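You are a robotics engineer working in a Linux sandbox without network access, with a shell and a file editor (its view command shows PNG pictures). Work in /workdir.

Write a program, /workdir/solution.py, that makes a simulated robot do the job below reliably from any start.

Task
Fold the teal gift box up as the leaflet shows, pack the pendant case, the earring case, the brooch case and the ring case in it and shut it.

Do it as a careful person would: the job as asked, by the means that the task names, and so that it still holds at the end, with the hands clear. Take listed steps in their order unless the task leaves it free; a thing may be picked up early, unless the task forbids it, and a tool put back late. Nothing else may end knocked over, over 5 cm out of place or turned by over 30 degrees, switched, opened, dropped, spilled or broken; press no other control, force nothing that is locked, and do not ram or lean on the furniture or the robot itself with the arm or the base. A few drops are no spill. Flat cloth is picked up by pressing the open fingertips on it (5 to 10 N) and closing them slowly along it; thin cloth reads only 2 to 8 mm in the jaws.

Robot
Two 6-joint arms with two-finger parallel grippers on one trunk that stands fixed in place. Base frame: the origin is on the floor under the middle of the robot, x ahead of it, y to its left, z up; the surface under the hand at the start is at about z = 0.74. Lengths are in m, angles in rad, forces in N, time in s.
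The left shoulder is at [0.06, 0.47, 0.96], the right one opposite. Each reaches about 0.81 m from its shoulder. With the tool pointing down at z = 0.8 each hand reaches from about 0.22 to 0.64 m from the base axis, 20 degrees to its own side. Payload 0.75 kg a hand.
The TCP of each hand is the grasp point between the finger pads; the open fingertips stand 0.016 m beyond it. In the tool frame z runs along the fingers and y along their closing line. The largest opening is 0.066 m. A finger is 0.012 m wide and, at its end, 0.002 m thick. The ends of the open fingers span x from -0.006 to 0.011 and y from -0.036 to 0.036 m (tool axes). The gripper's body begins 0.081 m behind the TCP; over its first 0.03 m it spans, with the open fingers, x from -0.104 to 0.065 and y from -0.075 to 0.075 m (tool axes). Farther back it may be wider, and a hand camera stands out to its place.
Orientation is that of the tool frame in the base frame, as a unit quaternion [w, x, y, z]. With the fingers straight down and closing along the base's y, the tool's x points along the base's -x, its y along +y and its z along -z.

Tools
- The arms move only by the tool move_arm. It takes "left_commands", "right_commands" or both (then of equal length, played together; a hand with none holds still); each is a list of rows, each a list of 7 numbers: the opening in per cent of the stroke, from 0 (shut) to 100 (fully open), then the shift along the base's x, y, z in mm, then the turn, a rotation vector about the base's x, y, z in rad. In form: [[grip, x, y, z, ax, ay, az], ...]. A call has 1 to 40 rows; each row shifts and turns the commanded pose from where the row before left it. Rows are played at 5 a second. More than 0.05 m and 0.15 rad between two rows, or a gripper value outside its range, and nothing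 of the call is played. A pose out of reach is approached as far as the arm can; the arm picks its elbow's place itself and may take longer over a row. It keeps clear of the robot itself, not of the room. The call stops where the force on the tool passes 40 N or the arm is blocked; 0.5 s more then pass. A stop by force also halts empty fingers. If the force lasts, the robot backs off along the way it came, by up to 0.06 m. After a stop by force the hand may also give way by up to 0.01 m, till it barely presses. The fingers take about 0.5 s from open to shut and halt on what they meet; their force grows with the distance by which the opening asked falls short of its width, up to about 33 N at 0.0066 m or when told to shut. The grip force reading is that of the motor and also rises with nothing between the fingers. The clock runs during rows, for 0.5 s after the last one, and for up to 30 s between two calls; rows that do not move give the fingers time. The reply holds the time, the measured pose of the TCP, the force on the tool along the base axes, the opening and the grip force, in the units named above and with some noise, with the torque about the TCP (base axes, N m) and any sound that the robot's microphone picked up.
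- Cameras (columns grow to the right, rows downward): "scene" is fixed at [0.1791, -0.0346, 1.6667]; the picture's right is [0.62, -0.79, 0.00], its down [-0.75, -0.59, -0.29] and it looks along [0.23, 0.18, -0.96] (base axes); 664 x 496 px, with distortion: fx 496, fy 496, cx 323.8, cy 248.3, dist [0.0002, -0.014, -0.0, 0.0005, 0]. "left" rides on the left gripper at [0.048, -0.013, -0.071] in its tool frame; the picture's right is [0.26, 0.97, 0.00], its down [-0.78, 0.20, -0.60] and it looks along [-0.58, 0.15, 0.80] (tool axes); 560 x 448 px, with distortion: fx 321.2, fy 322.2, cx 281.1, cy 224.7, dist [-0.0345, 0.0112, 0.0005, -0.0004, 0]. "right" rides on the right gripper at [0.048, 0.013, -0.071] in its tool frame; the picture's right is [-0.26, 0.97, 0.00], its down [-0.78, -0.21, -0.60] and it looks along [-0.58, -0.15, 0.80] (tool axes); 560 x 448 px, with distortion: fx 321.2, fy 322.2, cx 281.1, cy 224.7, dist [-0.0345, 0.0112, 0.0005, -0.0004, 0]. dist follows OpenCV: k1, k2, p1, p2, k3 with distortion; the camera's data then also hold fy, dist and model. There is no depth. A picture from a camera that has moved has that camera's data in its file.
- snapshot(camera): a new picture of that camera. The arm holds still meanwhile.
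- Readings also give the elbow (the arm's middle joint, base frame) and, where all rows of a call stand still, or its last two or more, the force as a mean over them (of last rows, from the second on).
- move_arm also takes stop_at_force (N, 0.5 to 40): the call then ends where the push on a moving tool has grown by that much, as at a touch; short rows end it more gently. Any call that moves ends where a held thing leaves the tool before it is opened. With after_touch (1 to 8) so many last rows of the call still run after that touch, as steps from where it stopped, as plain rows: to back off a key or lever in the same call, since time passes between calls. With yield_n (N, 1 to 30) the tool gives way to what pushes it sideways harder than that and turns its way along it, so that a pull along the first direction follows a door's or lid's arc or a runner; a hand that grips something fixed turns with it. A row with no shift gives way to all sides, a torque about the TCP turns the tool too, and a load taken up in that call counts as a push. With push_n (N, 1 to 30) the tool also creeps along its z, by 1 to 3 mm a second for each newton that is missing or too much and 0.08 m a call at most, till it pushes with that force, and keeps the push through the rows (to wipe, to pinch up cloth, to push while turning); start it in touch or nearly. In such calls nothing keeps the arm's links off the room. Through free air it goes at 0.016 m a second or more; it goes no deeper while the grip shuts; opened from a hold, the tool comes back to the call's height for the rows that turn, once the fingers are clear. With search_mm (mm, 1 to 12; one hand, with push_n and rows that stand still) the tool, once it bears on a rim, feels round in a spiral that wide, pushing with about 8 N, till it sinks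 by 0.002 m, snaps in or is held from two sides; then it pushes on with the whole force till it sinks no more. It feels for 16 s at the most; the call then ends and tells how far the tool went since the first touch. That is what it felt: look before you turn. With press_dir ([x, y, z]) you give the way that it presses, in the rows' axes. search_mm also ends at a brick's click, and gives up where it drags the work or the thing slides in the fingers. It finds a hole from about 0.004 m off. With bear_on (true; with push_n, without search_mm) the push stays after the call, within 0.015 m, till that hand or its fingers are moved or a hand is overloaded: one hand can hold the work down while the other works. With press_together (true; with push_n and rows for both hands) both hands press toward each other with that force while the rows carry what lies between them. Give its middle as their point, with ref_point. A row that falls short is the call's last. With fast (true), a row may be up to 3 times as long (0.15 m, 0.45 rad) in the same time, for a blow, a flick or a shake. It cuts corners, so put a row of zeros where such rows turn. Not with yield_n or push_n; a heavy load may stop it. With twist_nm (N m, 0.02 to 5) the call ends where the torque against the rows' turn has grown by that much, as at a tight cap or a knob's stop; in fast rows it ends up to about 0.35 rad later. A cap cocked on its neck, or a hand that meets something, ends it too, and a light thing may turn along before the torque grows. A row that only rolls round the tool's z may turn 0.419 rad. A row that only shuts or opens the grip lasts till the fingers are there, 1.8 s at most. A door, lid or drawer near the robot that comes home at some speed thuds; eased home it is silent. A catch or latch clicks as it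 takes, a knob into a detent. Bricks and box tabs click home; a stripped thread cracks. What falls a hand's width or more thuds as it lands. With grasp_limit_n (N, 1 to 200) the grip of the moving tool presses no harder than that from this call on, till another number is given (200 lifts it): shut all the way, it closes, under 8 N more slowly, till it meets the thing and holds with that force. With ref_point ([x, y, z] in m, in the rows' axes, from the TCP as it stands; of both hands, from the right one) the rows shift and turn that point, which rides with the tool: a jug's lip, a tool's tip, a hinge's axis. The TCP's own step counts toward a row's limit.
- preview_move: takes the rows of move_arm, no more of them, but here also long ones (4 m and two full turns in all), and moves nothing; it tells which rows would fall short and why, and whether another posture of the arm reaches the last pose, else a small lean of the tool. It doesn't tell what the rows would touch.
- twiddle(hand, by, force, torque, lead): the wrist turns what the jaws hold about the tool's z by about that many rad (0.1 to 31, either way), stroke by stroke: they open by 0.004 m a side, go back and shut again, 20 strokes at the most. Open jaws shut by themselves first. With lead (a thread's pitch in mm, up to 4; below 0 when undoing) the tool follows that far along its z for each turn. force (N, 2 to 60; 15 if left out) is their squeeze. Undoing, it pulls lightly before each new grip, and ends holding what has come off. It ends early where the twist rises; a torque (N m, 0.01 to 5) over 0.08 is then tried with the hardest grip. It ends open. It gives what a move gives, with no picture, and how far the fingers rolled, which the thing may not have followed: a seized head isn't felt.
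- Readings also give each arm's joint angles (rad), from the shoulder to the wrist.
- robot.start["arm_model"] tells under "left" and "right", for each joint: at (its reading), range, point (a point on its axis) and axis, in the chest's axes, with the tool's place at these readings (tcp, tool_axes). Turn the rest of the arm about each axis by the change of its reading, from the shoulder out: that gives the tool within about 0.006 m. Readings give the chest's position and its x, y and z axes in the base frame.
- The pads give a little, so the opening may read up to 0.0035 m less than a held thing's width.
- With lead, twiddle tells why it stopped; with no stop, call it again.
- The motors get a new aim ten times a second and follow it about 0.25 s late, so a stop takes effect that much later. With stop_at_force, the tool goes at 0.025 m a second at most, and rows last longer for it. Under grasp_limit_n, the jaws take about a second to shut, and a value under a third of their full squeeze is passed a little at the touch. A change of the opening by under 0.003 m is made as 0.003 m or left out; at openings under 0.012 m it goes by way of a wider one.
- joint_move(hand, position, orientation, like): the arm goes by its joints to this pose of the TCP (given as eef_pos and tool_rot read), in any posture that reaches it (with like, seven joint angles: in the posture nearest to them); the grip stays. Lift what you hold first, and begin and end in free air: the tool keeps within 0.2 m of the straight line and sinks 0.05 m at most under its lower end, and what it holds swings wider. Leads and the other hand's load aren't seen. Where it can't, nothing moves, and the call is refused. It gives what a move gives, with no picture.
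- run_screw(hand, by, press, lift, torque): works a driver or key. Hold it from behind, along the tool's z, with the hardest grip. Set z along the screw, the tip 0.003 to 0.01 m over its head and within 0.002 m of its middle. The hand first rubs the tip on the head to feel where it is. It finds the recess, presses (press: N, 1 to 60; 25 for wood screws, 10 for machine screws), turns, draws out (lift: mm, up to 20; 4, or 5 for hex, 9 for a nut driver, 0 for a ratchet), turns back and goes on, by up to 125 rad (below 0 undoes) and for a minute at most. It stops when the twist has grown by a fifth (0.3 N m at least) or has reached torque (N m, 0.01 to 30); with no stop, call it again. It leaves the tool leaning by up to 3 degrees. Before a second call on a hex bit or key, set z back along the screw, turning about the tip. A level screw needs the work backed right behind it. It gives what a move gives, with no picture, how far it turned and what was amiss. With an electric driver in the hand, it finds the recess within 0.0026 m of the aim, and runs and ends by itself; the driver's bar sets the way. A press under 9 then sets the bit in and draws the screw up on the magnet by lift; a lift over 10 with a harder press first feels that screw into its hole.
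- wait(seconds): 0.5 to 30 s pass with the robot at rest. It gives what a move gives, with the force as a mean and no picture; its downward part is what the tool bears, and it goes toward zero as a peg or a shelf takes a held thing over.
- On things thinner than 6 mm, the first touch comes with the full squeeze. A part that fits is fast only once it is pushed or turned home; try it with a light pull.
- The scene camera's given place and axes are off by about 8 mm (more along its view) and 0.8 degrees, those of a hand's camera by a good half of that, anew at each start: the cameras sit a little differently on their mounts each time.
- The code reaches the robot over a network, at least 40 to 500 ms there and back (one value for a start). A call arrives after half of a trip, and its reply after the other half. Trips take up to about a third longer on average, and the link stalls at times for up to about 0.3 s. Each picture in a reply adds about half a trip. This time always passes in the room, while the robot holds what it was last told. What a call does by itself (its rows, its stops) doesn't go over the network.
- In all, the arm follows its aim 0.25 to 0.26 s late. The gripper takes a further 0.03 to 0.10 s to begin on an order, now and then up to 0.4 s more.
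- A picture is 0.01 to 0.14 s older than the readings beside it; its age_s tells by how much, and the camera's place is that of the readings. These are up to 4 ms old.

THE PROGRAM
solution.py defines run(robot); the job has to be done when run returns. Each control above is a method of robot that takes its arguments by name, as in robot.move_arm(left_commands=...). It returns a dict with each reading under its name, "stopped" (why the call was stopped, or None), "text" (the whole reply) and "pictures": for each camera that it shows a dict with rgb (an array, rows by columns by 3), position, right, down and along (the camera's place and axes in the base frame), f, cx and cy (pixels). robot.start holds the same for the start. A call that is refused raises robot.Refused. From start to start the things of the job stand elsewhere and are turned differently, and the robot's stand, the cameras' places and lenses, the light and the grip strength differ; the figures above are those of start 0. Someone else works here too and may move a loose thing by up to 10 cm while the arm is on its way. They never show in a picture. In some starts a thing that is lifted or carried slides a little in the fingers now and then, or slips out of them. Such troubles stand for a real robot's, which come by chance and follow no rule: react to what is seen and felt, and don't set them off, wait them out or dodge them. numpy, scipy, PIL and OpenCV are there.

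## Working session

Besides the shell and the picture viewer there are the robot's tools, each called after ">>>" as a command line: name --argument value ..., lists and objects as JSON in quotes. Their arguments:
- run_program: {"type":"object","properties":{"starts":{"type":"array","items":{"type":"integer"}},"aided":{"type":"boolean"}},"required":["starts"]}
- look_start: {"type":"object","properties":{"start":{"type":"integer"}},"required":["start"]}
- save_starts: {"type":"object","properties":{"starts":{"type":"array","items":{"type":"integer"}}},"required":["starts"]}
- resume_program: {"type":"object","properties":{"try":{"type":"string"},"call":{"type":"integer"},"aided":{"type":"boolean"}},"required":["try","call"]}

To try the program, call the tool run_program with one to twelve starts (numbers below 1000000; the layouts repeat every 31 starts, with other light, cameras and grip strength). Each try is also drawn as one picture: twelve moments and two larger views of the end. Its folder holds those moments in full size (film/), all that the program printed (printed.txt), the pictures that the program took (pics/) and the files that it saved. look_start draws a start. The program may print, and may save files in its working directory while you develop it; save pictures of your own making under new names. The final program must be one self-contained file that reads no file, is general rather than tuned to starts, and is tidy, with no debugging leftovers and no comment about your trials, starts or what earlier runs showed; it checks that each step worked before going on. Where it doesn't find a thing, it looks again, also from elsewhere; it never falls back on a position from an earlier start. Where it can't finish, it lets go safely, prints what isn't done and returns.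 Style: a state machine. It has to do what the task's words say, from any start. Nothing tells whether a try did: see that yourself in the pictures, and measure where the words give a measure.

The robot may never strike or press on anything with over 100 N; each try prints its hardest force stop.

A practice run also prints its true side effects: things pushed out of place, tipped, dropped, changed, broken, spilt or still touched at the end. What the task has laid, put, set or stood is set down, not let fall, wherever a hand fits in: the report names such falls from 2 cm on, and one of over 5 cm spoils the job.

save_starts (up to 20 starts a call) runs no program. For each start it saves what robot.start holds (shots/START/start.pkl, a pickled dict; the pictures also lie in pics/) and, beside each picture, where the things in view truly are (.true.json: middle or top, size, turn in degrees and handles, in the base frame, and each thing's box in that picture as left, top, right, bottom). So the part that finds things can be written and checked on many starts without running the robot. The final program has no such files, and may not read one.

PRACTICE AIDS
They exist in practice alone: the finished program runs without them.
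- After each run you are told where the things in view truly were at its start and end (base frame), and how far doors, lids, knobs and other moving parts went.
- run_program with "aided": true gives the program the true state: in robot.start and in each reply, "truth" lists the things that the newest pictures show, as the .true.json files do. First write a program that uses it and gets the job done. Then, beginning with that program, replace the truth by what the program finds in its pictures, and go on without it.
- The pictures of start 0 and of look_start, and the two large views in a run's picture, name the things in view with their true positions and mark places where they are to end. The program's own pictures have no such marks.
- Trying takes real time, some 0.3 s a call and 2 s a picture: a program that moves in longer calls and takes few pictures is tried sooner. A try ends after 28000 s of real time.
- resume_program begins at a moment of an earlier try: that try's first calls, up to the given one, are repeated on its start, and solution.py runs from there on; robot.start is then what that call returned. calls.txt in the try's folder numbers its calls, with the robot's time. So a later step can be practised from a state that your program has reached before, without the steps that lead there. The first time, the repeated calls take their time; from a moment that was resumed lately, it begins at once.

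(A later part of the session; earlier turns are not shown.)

```bash
cd /workdir; ls; wc -l src/*.py; cat /tmp/bash_jobs.1000/7d446ec285a4/rc 2>/dev/null; cat po0.txt po1.txt
```

```text
L
LG
LL
PO
__pycache__
a.txt
an_fric.py
b.txt
calib_arm.py
calib_shape.py
ck.py
dev.py
dev0.py
dev1.py
dry.py
e1.py
e10.py
e11.py
e12.py
e13.py
e14.py
e15.py
e16.py
e17.py
e18.py
e19.py
e2.py
e20.py
e21.py
e22.py
e3.py
e4.py
e5.py
e6.py
e7.py
e8.py
e9.py
ed.py
ex.py
kin.py
lay.py
lib.py
m.jpg
m0.jpg
mk.sh
mont.py
pics
po.py
po0.txt
po0_old.txt
po1.txt
po1_old.txt
pp.py
runs
shots
solution.py
src
src_old1
src_old2
start0
sw.py
t.py
t1.py
t10.py
t11.py
t12.py
t13.py
t14.py
t15.py
t16.py
t17.py
t18.py
t2.py
t3.py
t30.py
t31.py
t32.py
t33.py
t34.py
t35.py
t36.py
t37.py
t38.py
t39.py
t4.py
t40.py
t5.py
t6.py
t7.py
t8.py
t9.py
tr.py
tv.py
v
x0.py
x1.py
x2.py
x3.py
   344 src/a_geom.py
   454 src/b_vision.py
   275 src/c_motion.py
   303 src/d_plan.py
   248 src/e_strokes.py
   256 src/f_acts.py
   416 src/g_steps.py
   148 src/h_job.py
  2444 total
0 h1 min 14 11s RB<15 FAIL fold the right front ear in
2 h10 min 16 50s 
4 h5 min 9 18s fr|25 FAIL crease the inner wall
6 h13 min 14 72s 
8 h12 min 8 73s 
10 h8 min 11 48s 
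12 h10 min 14 59s 
14 h7 min 7 38s 
16 h9 min 18 32s 
18 h10 min 7 54s 
20 h7 min 9 37s 
22 h9 min 12 44s 
24 h11 min 11 61s 
26 h10 min 6 40s 
1 h9 min 12 64s 
3 h8 min 6 40s 
5 h10 min 4 58s 
7 h8 min 13 39s 
9 h7 min 7 31s 
11 h10 min 13 50s 
13 h8 min 16 47s 
15 h6 min 20 34s 
17 h8 min 5 43s 
19 h7 min 9 35s 
21 h7 min 14 37s 
23 h7 min 8 47s 
25 h10 min 14 58s 
27 h8 min 6 39s 
```

```bash
cd /workdir; cat src/a_geom.py src/d_plan.py
```

```text
import re
from collections import Counter, namedtuple
from functools import partial
from itertools import combinations, product

import cv2
import numpy as np
from scipy.ndimage import binary_dilation, map_coordinates
from scipy.spatial import ConvexHull, cKDTree
from scipy.spatial.distance import cdist
from scipy.spatial.transform import Rotation

MM = 0.001
DEG = np.pi / 180
TABLE_Z = 0.74
EX, EY, EZ = np.eye(3)
DOWN = np.diag([-1.0, 1.0, -1.0])          # fingers straight down, closing along y


# ---------------------------------------------------------------- rigid frames

def unit(v):
    v = np.asarray(v, float)
    return v / np.linalg.norm(v, axis=-1, keepdims=True)


def radial(angle):
    return np.array([np.cos(angle), np.sin(angle), 0.0])


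def turn(rotvec):
    return cv2.Rodrigues(np.asarray(rotvec, float))[0]


def rotvec_of(rot):
    return Rotation.from_matrix(rot).as_rotvec()


def frame(rot=None, pos=(0, 0, 0)):
    out = np.eye(4)
    if rot is not None:
        out[:3, :3] = rot
    out[:3, 3] = pos
    return out


def inverse(pose):
    return frame(pose[:3, :3].T, -pose[:3, :3].T @ pose[:3, 3])


def carry(pose, points):
    return np.asarray(points, float) @ pose[:3, :3].T + pose[:3, 3]


def placed(place):
    """The frame of a thing on the table at (x, y, yaw), or of each of many."""
    place = np.asarray(place, float)
    out = np.zeros(place.shape[:-1] + (4, 4)) + frame(pos=(0, 0, TABLE_Z))
    out[..., :2, 3] = place[..., :2]
    out[..., 0, 0] = out[..., 1, 1] = np.cos(place[..., 2])
    out[..., 1, 0], out[..., 0, 1] = np.sin(place[..., 2]), -np.sin(place[..., 2])
    return out


def place_of(pose):
    return np.array([*pose[:2, 3], np.arctan2(pose[1, 0], pose[0, 0])])


def spread_over(frames, points):
    """Points of one frame, for each of many places of that frame."""
    return points @ np.swapaxes(frames[:, :3, :3], 1, 2) + frames[:, None, :3, 3]


def swing(point, rotvec):
    """The motion that turns about an axis through a point."""
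    rot = turn(rotvec)
    return frame(rot, point - rot @ point)


def shifted(pose, shift):
    return frame(pose[:3, :3], pose[:3, 3] + shift)


def between(a, b, share):
    rot = turn(share * rotvec_of(b[:3, :3] @ a[:3, :3].T)) @ a[:3, :3]
    return frame(rot, a[:3, 3] + share * (b[:3, 3] - a[:3, 3]))


def gap(a, b):
    """Distance and angle from one pose to another."""
    return np.linalg.norm(b[:3, 3] - a[:3, 3]), np.linalg.norm(rotvec_of(b[:3, :3] @ a[:3, :3].T))


def wrap(angle):
    return (angle + np.pi) % (2 * np.pi) - np.pi


# ---------------------------------------------------------------- the arms

class Chain:
    """Kinematics of one arm, with the small errors that set it apart from its readings.

    The errors are: six joint offsets, a shift of the shoulder, two link lengths and two sags.
    """

    ERRORS = np.array([0.03] * 6 + [0.003] * 3 + [0.001] * 2 + [0.0005] * 2)
    UPPER = np.array([0.05955, 0.0, 0.3])
    FORE, HAND, REACH = 0.3, 0.1998, 0.597
    EASY = np.array([-3.054, -1.815, 0.4, -3.054, 0.15, -3.054])
    HIGH = np.array([3.054, 1.221, 3.106, 3.054, 2.199, 3.054])

    def __init__(self, side):
        self.sign = -1 if side == "left" else 1
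        self.shoulder = np.array([0.06, -0.47 * self.sign, 0.96])

    def links(self, q, errors=None):
        """The tool's pose, the joints' axes and a point on each of them."""
        shoulder, upper, fore, s = self.shoulder, self.UPPER, self.FORE, self.sign
        if errors is not None:
            q = q + errors[:6]
            q[1:3] += errors[11:13] * self.weight_torques(q)
            shoulder, upper, fore = shoulder + errors[6:9], upper + errors[9] * EZ, fore + errors[10]
        waist = turn(s * q[0] * EZ)
        elbow = shoulder + waist @ turn(q[1] * EY) @ upper
        arm = waist @ turn((q[1] + q[2]) * EY)
        wrist = elbow + fore * arm[:, 2]
        rolled = arm @ turn(s * q[3] * EZ)
        tool = rolled @ turn(q[4] * EY) @ turn(s * q[5] * EZ)
        axes = np.array([s * EZ, waist[:, 1], waist[:, 1], s * arm[:, 2], rolled[:, 1], s * tool[:, 2]])
        points = np.array([shoulder, shoulder, elbow, wrist, wrist, wrist])
        return frame(tool, wrist + self.HAND * tool[:, 2]), axes, points

    def pose(self, q, errors=None):
        return self.links(q, errors)[0]

    def weight_torques(self, q):
        """Roughly what the arm's own weight puts on shoulder and elbow, in N m."""
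        upper = 0.05955 * np.cos(q[1]) + 0.3 * np.sin(q[1])
        slope = q[1] + q[2]
        hand = np.sin(slope) * np.cos(q[4]) + np.cos(slope) * np.sin(q[4]) * np.cos(q[3])
        elbow = 3.6 * np.sin(slope) + 0.58 * hand
        return np.array([21.2 * upper + elbow, elbow])

    def joints(self, pose, errors=None):
        """The joint readings at which the tool has this pose (or each of many); NaN where it is out of reach."""
        q, aim = self._solve(pose), pose
        for _ in range(3 if errors is not None else 0):
            if np.isfinite(q).all():
                aim = aim @ inverse(self.pose(q, errors)) @ pose
                q = self._solve(aim)
        return q

    def _solve(self, pose):
        x, y, z = np.moveaxis(pose[..., :3, 3] - self.HAND * pose[..., :3, 2] - self.shoulder, -1, 0)
        upper, crank = np.linalg.norm(self.UPPER), np.arctan2(self.UPPER[0], self.UPPER[2])
        cos_bend = (x * x + y * y + z * z - upper ** 2 - self.FORE ** 2) / (2 * upper * self.FORE)
        bend, heading = np.arccos(np.where(abs(cos_bend) <= 1, cos_bend, np.nan)), np.arctan2(y, x)
        lean = np.arctan2(np.hypot(x, y), z) - np.arctan2(self.FORE * np.sin(bend), upper + self.FORE * cos_bend)
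        cos, sin = (f(np.stack([heading, lean + bend]))[..., None] for f in (np.cos, np.sin))
        out = cos[0] * pose[..., 0, :3] + sin[0] * pose[..., 1, :3]
        across = cos[0] * pose[..., 1, :3] - sin[0] * pose[..., 0, :3]
        under, along = cos[1] * out - sin[1] * pose[..., 2, :3], sin[1] * out + cos[1] * pose[..., 2, :3]
        s = self.sign
        return np.stack([s * heading, lean - crank, bend + crank, s * np.arctan2(across[..., 2], under[..., 2]),
                         np.arccos(np.clip(along[..., 2], -1, 1)), s * np.arctan2(along[..., 1], -along[..., 0])], -1)

    def room(self, q):
        """How far a posture (or each of many) is from the joint limits, a stretched elbow and a straight wrist."""
        return np.nan_to_num(np.minimum(q - self.EASY, self.HIGH - q).min(axis=-1), nan=-1.0)


STROKE = 0.066
TIP = np.array([4.0, 0.0, 16.0]) * MM      # the middle of the shut fingertips in the tool frame


def finger_hull(side, opening):
    """Corners of one finger in the tool frame; side is +1 or -1 along the closing line."""
    rings = [(16, -1, 9, 0, 2), (-36, -22, 21, 5, 23), (-58, -29, 32, 7, 26), (-75, -22, 24, 7, 26)]
    return np.array([(x * MM, side * (opening / 2 + y * MM), z * MM)
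                     for z, x0, x1, y0, y1 in rings for x in (x0, x1) for y in (y0, y1)])


def block(x0, x1, y0, y1, z0, z1):
    return np.array([(x, y, z) for x in (x0, x1) for y in (y0, y1) for z in (z0, z1)]) * MM


PALM = [block(-35, 32, -76, 76, -110, -74), block(-32, 32, -30, 30, -200, -110),
        block(-106, -30, -24, 24, -135, -80), block(30, 66, -26, 26, -100, -62)]
PLATFORM = block(-100, 182, -600, 600, 700, 824)


# ---------------------------------------------------------------- the box
# Box frame: origin under the middle of the floor, x to the right side, y to the lid, z up.

CARD = 3.0 * MM


class Panel:
    """A flat piece of the blank: its hinge and its convex parts, as they lie before folding.

    A part is a list of corners in mm, anticlockwise. A third entry marks an edge that is not a cut.
    """

    def __init__(self, parent, pivot, axis, *parts, holes=()):
        self.parent = parent
        self.pivot = np.array([pivot[0] * MM, pivot[1] * MM, CARD / 2])
        self.axis = np.array([axis[0], axis[1], 0.0])
        self.parts, self.holes = parts, holes


def mirrored(part):
    marks = [corner[2:] for corner in part]
    return [(-part[i][0], part[i][1], *marks[i - 1]) for i in reversed(range(len(part)))]


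def blank_panels():
    slot = [(29, -62.2), (65.6, -62.2), (65.6, -57.5), (29, -57.5)]
    tab = [(32, -155.8), (63, -155.8), (64.5, -152.9, 1), (30.5, -152.9)]
    panels = {
        "floor": Panel(None, (0, 0), (0, 0), [(-86.4, -66.6, 1), (86.4, -66.6, 1), (86.4, 66.6, 1), (-86.4, 66.6, 1)],
                       holes=(slot, mirrored(slot))),
        "front": Panel("floor", (0, -66.6), (-1, 0),
                       [(-86.8, -106.7, 1), (86.8, -106.7), (86.8, -66.6, 1), (-86.8, -66.6)]),
        "top": Panel("front", (0, -106.7), (-1, 0),
                     [(-85, -113.5, 1), (85, -113.5), (85, -106.7, 1), (-85, -106.7)]),
        "inner": Panel("top", (0, -113.5), (-1, 0),
                       [(-80.6, -152.9), (80.6, -152.9), (83.7, -113.5, 1), (-83.7, -113.5)], tab, mirrored(tab)),
        "back": Panel("floor", (0, 66.6), (1, 0), [(-86.6, 66.6, 1), (86.6, 66.6), (86.6, 106.8, 1), (-86.6, 106.8)]),
        "lid": Panel("back", (0, 106.8), (1, 0),
                     [(-81.8, 106.8, 1), (81.8, 106.8, 1), (81.8, 230.1, 1), (-81.8, 230.1, 1)]),
        "flap": Panel("lid", (0, 230.1), (1, 0), [(-77.3, 230.1, 1), (77.3, 230.1), (65.9, 261.6), (-65.9, 261.6)]),
    }
    side = [(86.4, -66), (126.5, -66), (126.5, 63.2), (86.4, 63.2, 1)]
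    front_ear = [(89.5, -116.6), (114.4, -116.6), (124.5, -96.6), (124.5, -63.2, 1), (89.5, -63.2)]
    back_ear = [(89.5, 63.2, 1), (124.5, 63.2), (124.5, 89.8), (114.6, 109.5), (89.5, 109.5)]
    wing = [(81.8, 111), (88, 112.3), (95, 116.5), (102, 124.5), (108.3, 135), (114, 147), (114, 210.6),
            (81.8, 223.2, 1)]
    for name, s, copy in (("right", 1, list), ("left", -1, mirrored)):
        panels[name + " side"] = Panel("floor", (s * 86.4, 0), (0, -s), copy(side))
        panels[name + " front ear"] = Panel(name + " side", (0, -63.2), (-1, 0), copy(front_ear))
        panels[name + " back ear"] = Panel(name + " side", (0, 63.2), (1, 0), copy(back_ear))
        panels[name + " wing"] = Panel("lid", (s * 81.8, 179), (0, -s), copy(wing))
    return panels


PANELS = blank_panels()
CREASES = [name for name in PANELS if name != "floor"]
LATCHED = {"front": 89.3, "top": 84, "inner": 96, "left side": 88.8, "right side": 88.8, "left front ear": 89.5,
           "right front ear": 89.5}        # the angles that the tabs hold, in degrees


def panel_frames(floor, angles):
    """For each panel, the motion from the flat blank to where it is now."""
    frames = {"floor": floor}
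    for name in CREASES:
        panel = PANELS[name]
        frames[name] = frames[panel.parent] @ swing(panel.pivot, panel.axis * angles.get(name, 0.0))
    return frames


def hinged_on(name):
    """The creases between the floor and this panel."""
    return [] if name == "floor" else hinged_on(PANELS[name].parent) + [name]


def borne_by(creases):
    """The panels that move with any of these creases."""
    return [name for name in CREASES if set(creases) & set(hinged_on(name))]


def with_top(angles):
    """These angles and that of the wall top, which is too narrow to see and goes with the inner wall's."""
    if "inner" not in angles:
        return angles
    return {**angles, "top": np.interp(angles["inner"] / DEG, (0, 30, 65, 98), (0, 15, 20, 81)) * DEG}


class Solid:
    """A convex slab of the blank as half-spaces, with points along its edges."""

    def __init__(self, panel, part, hole=False):
        self.panel = panel
        self.corners = np.array([corner[:2] for corner in part]) * MM
        ahead = np.roll(self.corners, -1, axis=0) - self.corners
        out = unit(np.c_[ahead[:, 1], -ahead[:, 0], np.zeros(len(part))])
        self.normals = np.r_[[EZ, -EZ], out]
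        self.offsets = np.r_[CARD + hole * 1e-4, 0.0, (out[:, :2] * self.corners).sum(axis=1)]
        self.teal = np.array([not hole] * 2 + [len(corner) > 2 for corner in part])
        self.vertices = np.array([(*corner, z) for z in (0, CARD) for corner in self.corners])
        points, tangents = [], []
        for start, step in zip(self.corners, ahead):
            length = np.linalg.norm(step)
            count = int((length - 3 * MM) / (4 * MM))
            for share in 0.5 + (np.arange(count) - (count - 1) / 2) * 4 * MM / length:
                for z in (CARD,) if hole else (0.0, CARD):
                    points.append((*(start + share * step), z))
                    tangents.append((*(step / length), 0.0))
        self.points, self.tangents = np.reshape(points, (-1, 3)), np.reshape(tangents, (-1, 3))
        spans = zip(self.corners.min(axis=0), self.corners.max(axis=0))
        grid = np.array([(*spot, 0) for spot in product(*(np.arange(low, high, 9 * MM)[1:] for low, high in spans))])
        grid = grid.reshape(-1, 3)
        within = grid[(grid @ self.normals.T <= self.offsets).all(axis=1)]
        self.cloud = np.r_[within, self.points[::4], self.vertices[:len(part)]] + CARD / 2 * EZ


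SOLIDS = ([Solid(name, part) for name, panel in PANELS.items() for part in panel.parts]
          + [Solid("floor", part, hole=True) for part in PANELS["floor"].holes])
OUTLINE_ENDS = np.cumsum([len(solid.corners) for solid in SOLIDS])[:-1]


def cast(frames, origin, rays, solids=SOLIDS):
    """For each ray: the depth of the first hit on the blank, and whether that spot is teal."""
    depth, teal = np.full(len(rays), np.inf), np.zeros(len(rays), bool)
    for solid in solids:
        pose = frames[solid.panel]
        normals = solid.normals @ pose[:3, :3].T
        slope = rays @ normals.T
        reach = (solid.offsets + normals @ (pose[:3, 3] - origin)) / np.where(abs(slope) < 1e-9, 1e-9, slope)
        entry = np.where(slope <= -1e-9, reach, -np.inf)
        first = entry.max(axis=1)
        hit = (first < np.where(slope > -1e-9, reach, np.inf).min(axis=1)) & (first > 0) & (first < depth)
        depth[hit], teal[hit] = first[hit], solid.teal[entry[hit].argmax(axis=1)]
    return depth, teal


# ---------------------------------------------------------------- the cases
# A case's frame: origin under its middle, x along its length.

CASES = {"pendant case": np.array([27, 20]) * MM, "earring case": np.array([23, 18]) * MM,
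         "brooch case": np.array([25, 18]) * MM, "ring case": np.array([18, 18]) * MM}       # half sizes
CASE_FOOT, CASE_TOP = 3.5 * MM, 20.5 * MM  # over the table, on the tray as on the floor of the box
INSIDE = np.array([75, 50]) * MM           # half the space that the shut lid's wings and flap leave free
INSIDE_MIDDLE = np.array([0, 1.6]) * MM


def case_points(name, pose):
    """Points all over the top and the foot of a case that has this frame."""
    shares = np.linspace(-1, 1, 9)
    return carry(pose, [(*(CASES[name] * (x, y)), z) for x, y, z in product(shares, shares, (CASE_FOOT, CASE_TOP))])


def lies_inside(name, pose):
    """Whether a case with this frame in the box frame is within the box's free space."""
< truncated lines 344-371 >
...hes this far and this high
SIDES = ("left", "right")
OTHER = {"left": "right", "right": "left"}


def finger_points(finger, opening):
    return FINGERS[finger].points + finger * opening / 2 * EY


def hand_balls(pose, opening):
    balls = np.concatenate([PALM_BALLS] + [(FINGER_BALLS + (0, opening / 2, 0, 0)) * (1, s, 1, 1) for s in (1, -1)])
    return np.c_[carry(pose, balls[:, :3]), balls[:, 3]]


def balls_apart(a, b):
    """The least gap between two sets of balls; b may be a stack of such sets."""
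    gaps = cdist(a[:, :3], b.reshape(-1, 4)[:, :3]) - a[:, 3:] - b.reshape(-1, 4)[:, 3]
    return gaps.min(axis=0).reshape(b.shape[:-1]).min(axis=-1)


def hand_corners(pose, opening):
    return carry(pose, np.concatenate(PALM + [finger_hull(s, opening)[:8] for s in (1, -1)]))


def card_points(angles, panels=PANELS):
    """Points all over these panels, in the box frame."""
    frames = panel_frames(np.eye(4), angles)
    return np.concatenate([np.empty((0, 3))] + [carry(frames[s.panel], s.cloud) for s in SOLIDS if s.panel in panels])


def clearance(pose, opening, for_palm, for_fingers):
    """The least gap from a hand's palm to one set of points on the card and from its fingers to another."""
    palm, fingers = (carry(inverse(pose), points) for points in (for_palm, for_fingers))
    palm, fingers = palm[palm[:, 2] < -0.05], fingers[(abs(fingers) < 0.08).all(axis=1)]
    gaps = [hull.distance(palm) for hull in PALM_HULLS]
    gaps += [hull.distance(fingers - s * opening / 2 * EY) for s, hull in FINGERS.items()]
    return np.concatenate(gaps).min(initial=0.02) - CARD / 2


class Room:
    """Which of the table is bare, and how high the things on the rest of it may be."""

    CELL, CORNER, SHAPE = 5 * MM, np.array([0.0, -0.7]), (190, 300)
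    TALL, BESIDE, LOW = 0.13, 0.05, 0.022
    NEAR_EDGE, FAR = 0.27, 0.6

    def __init__(self):
        self.cells = np.c_[np.indices(self.SHAPE).reshape(2, -1).T * self.CELL + self.CORNER,
                           np.full(np.prod(self.SHAPE), TABLE_Z)]
        self.bare = np.zeros(len(self.cells), bool)
        self.cases = {}                        # where each case was last seen outside the box
        self.measure()

    def see(self, belief, picture):
        """Any picture can show that the table is bare; only the one from above, that something stands on it."""
        pose = belief.camera(picture)
        pixels, depth = picture.pixels(pose, self.cells)
        seen = (depth > 0.05) & picture.inside(pixels) & ~picture.at(belief.hidden(picture, pose, 6), pixels)
        seen &= ~picture.at(picture.is_teal, pixels)
        colour = np.log(picture.at(picture.rgb, pixels) + 4)
        tint = colour[:, ::2] - colour[:, 1:2]
        card = carry(belief.box(), card_points(belief.angles()))
        near_card = cKDTree(card).query(self.cells, distance_upper_bound=0.05)[0]
        wood = seen & (near_card > 0.015) & (near_card < 0.05) & (tint[:, 0] - tint[:, 1] > 0.3)
        if wood.sum() > 50:
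            table = np.linalg.norm(tint - np.median(tint[wood], axis=0), axis=1) < 0.2
            self.bare |= seen & table
            if picture.camera == "scene":
                self.bare &= ~seen | table | (colour.max(axis=1) < np.median(colour[wood, 0]) - 0.6)
        self.bare |= near_card < 9 * MM
        self.measure()

    def measure(self):
        taken = ~self.bare & (self.cells[:, 0] > self.NEAR_EDGE)
        taken = cv2.morphologyEx(taken.reshape(self.SHAPE).astype(np.uint8), cv2.MORPH_OPEN, np.ones((4, 4), np.uint8))
        heights = np.where(self.cells[:, 0] > self.FAR, self.TALL, self.BESIDE)
        for place in self.cases.values():
            heights[np.linalg.norm(self.cells[:, :2] - place[:2], axis=1) < 0.11] = self.LOW
        self.heights = cv2.dilate(taken * heights.reshape(self.SHAPE), np.ones((5, 5), np.uint8))
        outside, inside = (cv2.distanceTransform(mask, cv2.DIST_L2, 5) for mask in (1 - taken, taken))
        self.distances = (outside - inside) * self.CELL

    def at(self, grid, points):
        index = np.round((points[..., :2] - self.CORNER) / self.CELL).astype(int)
        return grid[np.clip(index[..., 0], 0, self.SHAPE[0] - 1), np.clip(index[..., 1], 0, self.SHAPE[1] - 1)]

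    def hand_fits(self, corners):
        """Whether a hand with these corners (or each of many) is clear of the things around and of the robot."""
        height = self.at(self.heights, corners)
        return (((corners[..., 2] > TABLE_Z + height + 0.01) | (height == 0))
                & ((corners[..., 0] > BODY_X) | (corners[..., 2] > BODY_Z))).all(axis=-1)


# ---------------------------------------------------------------- choosing a stroke, an arm and a place
# Strokes are given in the box frame, so that they follow the box when it is seen to have moved.

class Stroke:
    """One way to do a step: make(angles) gives its keys for the creases as they are."""

    def __init__(self, make, angles, cost=0.0, sides=SIDES):
        self.make, self.cost, self.sides = make, cost, sides
        keys = make(angles)
        self.keys = [keys[i] for i in np.unique(np.linspace(0, len(keys) - 1, 7).round().astype(int))]
        self.poses = np.array([key.pose for key in self.keys])
        self.wrists = self.poses[:, :3, 3] - Chain.HAND * self.poses[:, :3, 2]
        self.corners = np.concatenate([hand_corners(key.pose, key.opening) for key in self.keys])
        self.balls = np.array([hand_balls(key.pose, key.opening) for key in self.keys])

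    def is_clear(self, touched):
        """Whether the hand keeps off the table and the card; the fingers may touch the named panels."""
        rest = [name for name in PANELS if name not in touched]
        return all(hand_corners(key.pose, 0.0)[:8 * len(PALM), 2].min() > 0.015
                   and clearance(key.pose, key.opening, card_points(key.angles), card_points(key.angles, rest)) > 2 * MM
                   for key in self.keys)

    def ease(self, rig, side, boxes):
        """How well an arm can play the stroke with the box in each of these frames; -inf where it cannot."""
        chain = rig.hands[side].chain
        q = chain.joints(boxes[:, None] @ self.poses) - rig.belief[side][:6]
        room = chain.room(q).min(axis=1)
        able = (side in self.sides) & (room > 0.08) & (abs(np.diff(q, axis=1)).max(axis=(1, 2), initial=0) < 1.5)
        able[able] = rig.room.hand_fits(spread_over(boxes[able], self.corners))
        return np.where(able, np.minimum(room, 0.4) - self.cost, -np.inf)


def pressing(spot, lean, heading, spin, angles):
    """The key at which the shut fingers stand on a spot of the box frame."""
    rot = turn(heading * EZ) @ turn(lean * EY) @ turn(spin * EZ) @ DOWN
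    tip = np.r_[finger_hull(1, 0)[:4], finger_hull(-1, 0)[:4]]
    low = tip[tip @ rot[2] < (tip @ rot[2]).min() + 0.3 * MM].mean(axis=0)
    return [Key(frame(rot, spot - rot @ low), 0.0, angles=angles)]


def laid_over(pose, edge):
    """The pose, shifted so that the shut fingers lie across an edge along x, their tips reaching beyond it."""
    pose = shifted(pose, (edge[1] + 6 * MM - carry(pose, finger_hull(1, 0)[:4] * (1, 0, 1))[:, 1].min()) * EY)
    points = carry(pose, np.r_[finger_points(1, 0), finger_points(-1, 0)])
    over = points[abs(points[:, 1] - edge[1]) < MM]
    return shifted(pose, (edge - over[over[:, 2].argmin()]) * (1, 0, 1))


def leaning(wall, spot, lean, heading, spin, angles):
    """The key at which the shut fingers, from outside, lie across a wall's top at a spot of its inner edge."""
    about = frame(np.c_[-PANELS[wall].axis, np.cross(PANELS[wall].axis, EZ), EZ])
    spot = carry(inverse(about), spot)
    return [key._replace(pose=about @ laid_over(key.pose, spot)) for key in pressing(spot, lean, heading, spin, angles)]


TILTS = [(0, 0), *product((22, 43), range(0, 360, 30))]
RIM = np.array([0, -58.4, 44])             # the inner edge of the latched front wall's top, in mm
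RIM_TILTS = list(product((45, 55), range(-150, -29, 15)))


def holds_on(spots, stages, wall=None):
    """Ways to press on one of these spots (in mm), flat or on a wall, that keep clear of the card in these stages."""
    spots = np.array(list(spots)) * MM
    make, tilts = (partial(leaning, wall), RIM_TILTS) if wall else (pressing, TILTS)
    points = np.concatenate([card_points(angles) for angles in stages])
    points = points[points[:, 2] > spots[0, 2] + 3 * MM]
    holds = [Stroke(partial(make, spot, lean * DEG, heading * DEG, spin * DEG), stages[0], lean / 300)
             for spot, (lean, heading), spin in product(spots, tilts, (0, 90, 180, 270))]
    return [hold for hold in holds if hold.corners[:8 * len(PALM), 2].min() > 0.015
            and clearance(hold.poses[0], 0.0, points, points) > 4 * MM]


# A task is one step of the job: the strokes that could do it, the procedure that plays one, and up to two lists of
# holds for the other hand: of the first it needs one all through the stroke, of the second one at its end.
SPANS = slice(None), slice(-1, None)
Task = namedtuple("Task", "name creases strokes holds perform")
Plan = namedtuple("Plan", "score task side stroke holds index", defaults=(None,) * 5)


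def standing_walls(angles):
    walls = [name for name in ("left side", "right side") if 60 * DEG < angles[name] < 110 * DEG]
    return walls + ["front"] if is_latched(angles) else walls


def is_latched(angles):
    return angles["front"] > 78 * DEG and angles["top"] + angles["inner"] > 140 * DEG


class Places:
    """The places to which the box can be slid without touching anything, and the way to each."""

    STEP = np.array([0.015, 0.015, 10 * DEG])

    def __init__(self, rig):
        now, may_turn = rig.belief["place"], standing_walls(rig.belief.angles())
        counts = [np.arange(np.ceil((low - at) / step), (high - at) / step)
                  for low, high, at, step in zip((0.27, -0.05), (0.56, 0.42), now, self.STEP)]
        counts = [np.union1d(steps, [0]) for steps in counts] + [np.arange(-19, 20) if may_turn else [0]]
        cells = np.stack(np.meshgrid(*counts, indexing="ij"), axis=-1)
        self.places, here = now + cells * self.STEP, (cells == 0).all(axis=-1)
        points = card_points(rig.belief.angles())
        rim = np.concatenate([np.linspace(a, b, int(np.linalg.norm(b - a) / 0.015) + 1, endpoint=False)
                              for hull in [points[ConvexHull(points[:, :2]).vertices]]
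                              for a, b in zip(hull, np.roll(hull, -1, axis=0))])
        rim = spread_over(placed(self.places.reshape(-1, 3)), rim)
        space = np.minimum(rig.room.at(rig.room.distances, rim), rim[..., 0] - BODY_X).min(axis=1).reshape(here.shape)
        self.steps = np.where(here, 0.0, np.inf)
        for step in range(1, here.size):
            free = space >= min(0.012, space[here][0] + 3 * MM * (step - 2))
            reached = binary_dilation(np.isfinite(self.steps), np.ones((3, 3, 3))) & free & np.isinf(self.steps)
            if not reached.any():
                break
            self.steps[reached] = step
        self.cells = np.argwhere(np.isfinite(self.steps))
        self.boxes = placed(self.places[tuple(self.cells.T)])
        self.costs = 0.03 * self.steps[tuple(self.cells.T)]

    def way(self, index):
        cell, home, way = self.cells[index], np.argwhere(self.steps == 0)[0], []
        while self.steps[tuple(cell)] > 0:
            way.insert(0, self.places[tuple(cell)])
            nearer = self.cells[(abs(self.cells - cell).max(axis=1) == 1)
                                & (self.steps[tuple(self.cells.T)] < self.steps[tuple(cell)])]
            aim = cell + (home - cell) / self.steps[tuple(cell)]
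            cell = min(nearer, key=lambda near: np.linalg.norm(near - aim))
        return way


def arms_cross(left, right):
    """Whether with the wrists at these points one hand would stand in the way of the other's forearm."""
    crossed = left[..., 1] < right[..., 1] - 0.06
    for side, own, other in (("left", left, right), ("right", right, left)):
        way, apart = unit((Chain(side).shoulder - own)[..., :2]), (other - own)[..., :2]
        along = (apart * way).sum(axis=-1)
        crossed |= (along > 0) & ((apart ** 2).sum(axis=-1) - along ** 2 < 0.085 ** 2)
    return crossed


def best_plan(rig, task, boxes, costs=0.0):
    """The best arm, stroke and holds for a task, with the box in one of these frames."""
    best = Plan(-np.inf)
    if not (task.strokes and all(task.holds)):
        return best
    balls = [np.array([np.concatenate(hold.balls) for hold in holds]) for holds in task.holds]
    wrists = [np.array([hold.wrists[-1:] for hold in holds]) for holds in task.holds]
    fits = [[balls_apart(np.concatenate(stroke.balls[span]), group) > 0.008 for group, span in zip(balls, SPANS)]
            for stroke in task.strokes]
    for side in SIDES:
        ease = np.array([stroke.ease(rig, side, boxes) for stroke in task.strokes]) - costs
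        places = np.argsort(-ease.max(axis=0))[:1500]
        places = places[np.isfinite(ease.max(axis=0)[places])]
        holding = [np.array([hold.ease(rig, OTHER[side], boxes[places]) for hold in holds]) for holds in task.holds]
        for stroke, own, fit in zip(task.strokes, ease[:, places], fits):
            tables = [np.where(row[:, None], table, -np.inf) for row, table in zip(fit, holding)]
            hope = 0.6 * own + 0.4 * np.min([table.max(axis=0) for table in tables] or [own], axis=0)
            for j in np.argsort(-hope)[:200]:
                if hope[j] <= best.score:
                    break
                box, columns = boxes[places[j]], []
                for table, theirs, span in zip(tables, wrists, SPANS):
                    pair = {side: carry(box, stroke.wrists[span]), OTHER[side]: carry(box, theirs)}
                    columns.append(np.where(arms_cross(**pair).any(axis=1), -np.inf, table[:, j]))
                score = 0.6 * own[j] + 0.4 * min([column.max() for column in columns] or [own[j]])
                if score > best.score:
                    best = Plan(score, task, side, stroke,
                                [holds[column.argmax()] for holds, column in zip(task.holds, columns)], places[j])
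    return best


def plan_any(rig, makers, content):
    """A plan for one of some tasks, and the way along which to slide the box first if no plan reaches this score."""
    tasks, best = [], Plan(-np.inf)
    for make in makers:
        tasks.append(make())
        best = max(best, best_plan(rig, tasks[-1], rig.belief.box()[None]), key=lambda plan: plan.score)
        if best.score > content:
            return best, []
    places = Places(rig)
    moved = max((best_plan(rig, task, places.boxes, places.costs) for task in tasks), key=lambda plan: plan.score)
    if moved.score > best.score + 0.06:
        return moved, places.way(moved.index)
    if best.task is None:
        raise Trouble(f"no hand finds a way to {tasks[0].name}")
    return best, []
```

```bash
cd /workdir; head -30 src/d_plan.py; cat src/e_strokes.py
```

```text
# ---------------------------------------------------------------- room for the hands and the box

class Hull:
    """A convex piece of the hand as half-spaces, with points along its edges."""

    def __init__(self, corners):
        hull = ConvexHull(corners)
        planes = np.unique(hull.equations.round(6), axis=0)
        self.normals, self.offsets = planes[:, :3], -planes[:, 3]
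        on = abs(corners @ self.normals.T - self.offsets) < 1e-5
        self.points = np.concatenate([
            np.linspace(corners[i], corners[j], int(np.linalg.norm(corners[i] - corners[j]) / (2 * MM)) + 2)
            for i, j in combinations(hull.vertices, 2) if (on[i] & on[j]).sum() >= 2])

    def distance(self, points):
        return (points @ self.normals.T - self.offsets).max(axis=-1)


FINGERS = {s: Hull(finger_hull(s, 0.0)) for s in (1, -1)}
PALM_HULLS = [Hull(part) for part in PALM]
# The hand as balls (x, y, z, radius); those of the fingers move apart with them.
PALM_BALLS = np.array([(0, y, -92, 40) for y in (-50, 0, 50)] + [(0, 0, z, 42) for z in (-140, -190)]
                      + [(-78, 0, -107, 40), (46, 0, -82, 32)]) * MM
FINGER_BALLS = np.array([(4, 2, 6, 11), (2, 7, -14, 18), (0, 14, -45, 27)]) * MM
BODY_X, BODY_Z = 0.188, 0.843              # the robot's own platform reaches this far and this high
SIDES = ("left", "right")
OTHER = {"left": "right", "right": "left"}



# ---------------------------------------------------------------- strokes
# A fold frame is a crease's own: x out along the unfolded panel, y toward its inner face, z along the hinge.
# A hand in it leans outward by `lean` and along the hinge by `pitch`; `flip` turns it half round.

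LENGTH = {"side": 40.1 * MM, "wing": 32.2 * MM, "flap": 31.5 * MM, "inner": 39.4 * MM, "front": 41.6 * MM,
          "lid": 124.8 * MM}
ROLL = ("front", "top", "inner")
COVER = ("back", "lid", "flap")
SQUARE = np.pi / 2
FORK = 0.03                                # the opening at which one finger works alone
OUTER, INNER = 1, -1


def length_of(crease):
    return LENGTH[crease.split()[-1]]


def fold_frame(crease, angles):
    panel = PANELS[crease]
    own = frame(np.c_[np.cross(EZ, panel.axis), EZ, panel.axis], panel.pivot)
    return panel_frames(np.eye(4), angles)[panel.parent] @ own


def edge_at(length, angle, u):
    """Where the back of a panel ends, in its fold frame."""
    return length * radial(angle) + CARD / 2 * radial(angle - SQUARE) + u * EZ


def fork(point, opening, finger, lean, pitch, flip):
    """A pose that closes across the hinge, with the outer or the inner fingertip at a point."""
    across = np.array([np.cos(lean), -np.sin(lean), 0])
    along = -np.cos(pitch) * np.array([np.sin(lean), np.cos(lean), 0]) - np.sin(pitch) * EZ
    pose = tool_pose(point, along, flip * across, TIP + flip * finger * opening / 2 * EY)
    return shifted(pose, 5 * MM * abs(pose[1, 0]) * EY)


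def behind(hinge, angle, length, overlap, u, opening, finger, lean, pitch, flip):
    """A pose in which one finger touches the back of a panel, reaching this far over its edge."""
    way = max(angle, SQUARE)
    point = hinge + edge_at(length, angle, u) - overlap * radial(way)
    pose = fork((point[0], max(point[1], 3 * MM), point[2]), opening, finger, lean, pitch, flip)
    spots, out = carry(pose, finger_points(flip * finger, opening)) - hinge, radial(way - SQUARE)
    past_edge = (length - spots @ radial(angle)) / max(out @ radial(angle), 1e-6)
    past_back = (spots @ radial(angle + SQUARE) + CARD / 2) / max(-out @ radial(angle + SQUARE), 1e-6)
    return shifted(pose, np.minimum(past_edge, past_back).max() * out)


def coming_to(keys, aside, height=0.025):
    """The keys, after two more that come down beside the first and then close in on it."""
    first = keys[0]._replace(pose=shifted(keys[0].pose, aside), push=NO_PUSH)
    return [first._replace(pose=shifted(first.pose, -height * first.pose[:3, 2])), first] + keys


def lift_keys(crease, u, pitch, flip, angles, tilt=0.0, end=50 * DEG):
    """One finger stands on the blank, the other takes a flat panel by its edge; tilting the hand raises the edge."""
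    length, base, spare = length_of(crease), fold_frame(crease, angles), 6.5 * MM
    stand = np.array([-min(0.02, STROKE - length - spare), CARD / 2, u])

    def key(angle, spare=0.0, height=0.0):
        reach = edge_at(length, angle, u) - stand
        width = min(np.linalg.norm(reach) + spare, STROKE)
        pose = fork(stand + height * EY, width, INNER, -np.arctan2(reach[1], reach[0]) - tilt, pitch, flip)
        return Key(base @ pose, width, angles={**angles, crease: angle})

    return ([key(0, spare, height * MM) for height in (30, 7, 0)] + [key(angle) for angle in np.linspace(0, end, 7)]
            + [key(end, STROKE, height * MM) for height in (4, 30)])


def last_hinge(creases, angles):
    """The hinge of the last of some panels in a row and its angle, in the fold frame of the first."""
    hinge = (inverse(fold_frame(creases[0], angles)) @ fold_frame(creases[-1], angles))[:3, 3] * (1, 1, 0)
    return hinge, sum(angles[name] for name in creases)


def sweep_keys(creases, end, u, lean, pitch, flip, angles):
    """The outer finger gets behind the raised edge of a row of panels and carries the first round to the end angle."""
    length, start, base, keys = length_of(creases[-1]), angles[creases[0]], fold_frame(creases[0], angles), []
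    for turned in np.linspace(0, end - start, int((end - start) / (11 * DEG)) + 2):
        load = min(1, turned / (15 * DEG))
        state = {**angles, creases[0]: start + turned, **{name: angles[name] + 7 * DEG * load for name in creases[1:]}}
        hinge, angle = last_hinge(creases, state)
        overlap = length * np.interp(angle, (35 * DEG, 60 * DEG), (0.5, 0.27))
        pose = behind(hinge, angle, length, overlap, u, FORK, OUTER, lean, pitch, flip)
        keys.append(Key(base @ pose, FORK, base[:3, :3] @ radial(max(angle, 50 * DEG) + SQUARE) * 5 * load, state))
    return coming_to(keys, 8 * MM * base[:3, 0])


def there_and_back(start, peak, rest, count):
    return [*np.linspace(start, peak, count), *np.linspace(peak, rest, count // 2 + 1)[1:]]


def ear_keys(ear, end, pitch, flip, angles):
    """The fingers take an ear by its faces from above, turn it about its hinge, and last draw its side upright."""
    side = PANELS[ear].parent

    def key(angle, lean=min(angles[side], 84 * DEG), over=0.0):
        state = {**angles, ear: angle, side: lean}
        base = fold_frame(ear, state)
        up = np.sign(base[2, 2]) * EZ
        height = carry(inverse(base), PANELS[side].pivot) * EZ + (23 * MM + over) * up
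        along = -np.cos(pitch) * up - np.sin(pitch) * radial(angle)
        return Key(base @ tool_pose(0.032 * radial(angle) + height, along, flip * radial(angle + SQUARE)), 0.026,
                   angles=state)

    return ([key(angles[ear], over=0.035)] + [key(angle) for angle in there_and_back(angles[ear], end, 87 * DEG, 13)]
            + [key(87 * DEG, SQUARE)])


def crimp_keys(u, pitch, flip, angles):
    """The fingers take the inner wall by its faces and bend it on its own crease, sparing that of the wall top."""
    base = fold_frame("front", angles)

    def key(stage, over=0.0):
        state = {**angles, **dict(zip(ROLL, stage))}
        hinge, angle = last_hinge(ROLL, state)
        point = hinge + (0.011 + over) * radial(angle) + u * EZ
        return Key(base @ fork(point, 0.0, OUTER, SQUARE - angle, pitch, flip), 0.026, angles=state)

    start, (peak, rest) = [angles[name] for name in ROLL], np.array([(30, 15, 82), (38, 14, 38)]) * DEG
    return [key(start, 0.045)] + [key(stage) for stage in there_and_back(start, peak, rest, 9)]


def roll_keys(u, lean, pitch, flip, angles):
    """The inner finger stands the front up, folds the inner wall down and draws it and the top in over the ears."""
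    base, keys = fold_frame("front", angles), []
    stages = np.array([[angles[name] / DEG for name in ROLL], (88, 22, max(50, angles["inner"] / DEG + 8)),
                       (88, 22, 115), (88, 55, 122)]) * DEG
    for share in np.r_[np.linspace(0, 0.15, 4), np.linspace(0.2, 1, 13)]:
        state = {**angles, **{name: np.interp(share, (0, 0.2, 0.8, 1), values) for name, values in zip(ROLL, stages.T)}}
        hinge, angle = last_hinge(ROLL, state)
        reach, force, tilt, spare = (np.interp(share, (0, 0.2, 0.35, 0.8, 1), values) for values in (
            np.array([27, 33, 34, 34, 34]) * MM, (1, 6, 8, 8, 8), lean * np.array([0.45, 1, 1, 0.75, 0]),
            np.array([8, 8, 0, 0, 0]) * MM))
        wall = edge_at(0.025, stages[-1, 0], 0)[0]
        width = (wall - (hinge + edge_at(reach, angle, 0))[0]) / np.cos(tilt) + spare if share >= 0.2 else 0.048
        push = force * radial(min(angle, np.pi) + SQUARE)
        pose = behind(hinge, angle, LENGTH["inner"], LENGTH["inner"] - reach, u, width, INNER, tilt, pitch, flip)
        keys.append(Key(base @ pose, width, base[:3, :3] @ push, state))
    return coming_to(keys, 12 * MM * base[:3, 0])


def wall_keys(wall, u, pitch, flip, angles):
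    """The fingers come down over a standing wall, to take it by its faces and hold it upright."""
    base, middle = fold_frame(wall, angles), np.array([-3.4 * MM * (wall == "front"), length_of(wall), u])
    return [Key(base @ fork(middle + over * EY, 0.0, OUTER, 0.0, pitch, flip), FORK, angles=angles)
            for over in (0.02, -0.02)]


def clamp_keys(wall, u, lean, pitch, flip, angles):
    """The open fingers stand astride the top of a wall, leaning away from the box, to pinch it and bear down on it."""
    overlap = np.interp(lean, (0, 40 * DEG), (0.016, 0.011))
    edge = edge_at(length_of(wall), angles[wall], u) + CARD * radial(angles[wall] + SQUARE)
    width = (CARD + (overlap - 3 * MM) * np.sin(lean)) / np.cos(lean)
    pose = fork(edge - overlap * radial(SQUARE - lean), width, INNER, lean, pitch, flip)
    return [Key(fold_frame(wall, angles) @ pose, width + 0.018, angles=angles)]


def choices(make, angles, touched, **options):
    """Of the strokes for all combinations of these options, each given as {value: cost}, those that have room."""
    strokes = (Stroke(partial(make, *(value for value, _ in combination)), angles, sum(cost for _, cost in combination))
               for combination in product(*(option.items() for option in options.values())))
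    return [stroke for stroke in strokes if stroke.is_clear(touched)]


def degrees(*values, best=0, cost=0.003):
    return {value * DEG: abs(value - best) * cost for value in values}


def millimetres(*values, best=0, cost=0.001):
    return {value * MM: abs(value - best) * cost for value in values}


FLIPS = {1: 0.0, -1: 0.0}


def back_keys(wing, along, lean, share, flip, angles, end=91 * DEG):
    """The fingers take a standing wing by its faces, and raise the lid and the back wall by it."""
    spot = PANELS[wing].pivot * (1, 0, 1) + along * EY + 14 * MM * np.cross(EZ, PANELS[wing].axis)

    def key(angle, over=0.0):
        state = {**angles, "back": angle}
        face = panel_frames(np.eye(4), state)[wing]
        rot = turn((lean + share * (angle - angles["back"])) * EX) @ turn(8 * DEG * PANELS[wing].axis)
        return Key(tool_pose(carry(face, spot) + over * rot @ EZ, rot @ -EZ, flip * rot @ EX), 0.026, angles=state)

    return [key(angles["back"], 0.04)] + [key(angle) for angle in there_and_back(angles["back"], end, 34 * DEG, 10)]


def lid_keys(u, lean, pitch, flip, angles, end=66 * DEG):
    """The inner finger gets behind the lid and carries it over, till the outer one stands behind the back wall."""
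    base, keys = fold_frame("back", angles), []
    width = (60 * MM * np.sin(end) + 0.5 * MM) / np.cos(lean)
    stages = np.r_[np.linspace((angles["back"], angles["lid"], 0.035), (SQUARE, 5 * DEG, 0.04), 6),
                   np.linspace((SQUARE, 15 * DEG, 0.052), (SQUARE, 35 * DEG, 0.065), 3),
                   np.linspace((SQUARE, 50 * DEG, 0.065), (SQUARE, end, 0.065), 3)]
    for back, lid, overlap in stages:
        lid = max(lid, min(angles["lid"], 50 * DEG))
        state = {**angles, "back": back, "lid": lid}
        pose = behind(*last_hinge(COVER[:2], state), LENGTH["lid"], overlap, u, width, INNER, lean, pitch, flip)
        push = radial(back + lid + SQUARE) * 0.25 / (LENGTH["lid"] - overlap)
        keys.append(Key(base @ pose, width, base[:3, :3] @ push, state))
    return coming_to(keys, 0.022 * EY)


def lowered(key, lid, force):
    """The last of the lid's keys, tipped about its outer fingertip till the lid is at this angle."""
    tips = carry(key.pose, [TIP + s * key.opening / 2 * EY for s in (1, -1)])
    pivot = tips[tips[:, 1].argmax()]
    return Key(swing(pivot, (lid - key.angles["lid"]) * EX) @ key.pose, key.opening, force, {**key.angles, "lid": lid})


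def tuck_keys(stages, u, lean, pitch, flip, angles):
    """The shut fingers, from the front, carry the flap through these angles of back wall, lid and flap."""
    base, keys = fold_frame("back", angles), []
    for stage in stages:
        state = {**angles, **dict(zip(COVER, stage))}
        hinge, angle = last_hinge(COVER, state)
        pose = behind(hinge, angle, LENGTH["flap"], 0.011, u, 0.0, OUTER, -lean, pitch, flip)
        force = np.interp(state["flap"], (angles["flap"], 105 * DEG), (1, 7))
        keys.append(Key(base @ pose, 0.0, base[:3, :3] @ radial(angle + SQUARE) * force, state))
    return keys


def rim_key(u, lean, pitch, flip, angles):
    """The shut fingers lie across the top of the front wall, leaning away from the box."""
    pose = fold_frame("back", angles) @ fork(np.zeros(3), 0.0, OUTER, -lean, pitch, flip)
    return Key(laid_over(pose, RIM * MM + u * EX), 0.0, angles=angles)


def front_keys(u, lean, pitch, flip, angles):
    """All that the hand at the front does while the lid is shut: it holds the rim, then folds the flap."""
    stages = np.array([(90, 67, 50), (90, 71, 108)]) * DEG
    return [rim_key(u, lean, pitch, flip, angles)] + tuck_keys(stages, u, lean, pitch, flip, angles)


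def grasp_key(name, axis, pitch, flip):
    """The open fingers round a case, in its frame, closing along one of its axes."""
    across = flip * np.eye(3)[axis]
    along = turn(pitch * across) @ -EZ
    tip = (CASE_FOOT + 10 * MM) * EZ + along * (3.5 * MM - 5 * MM * abs(np.sin(pitch))) / np.cos(pitch)
    return Key(tool_pose(tip, along, across), 2 * CASES[name][axis] + 6 * MM)


def setting_keys(slot, grasp, angles):
    """The fingers bring a case down onto its place in the box."""
    return [Key(shifted(slot @ grasp.pose, height * EZ), grasp.opening, angles=angles) for height in (0.05, 0.025, 0.0)]
```

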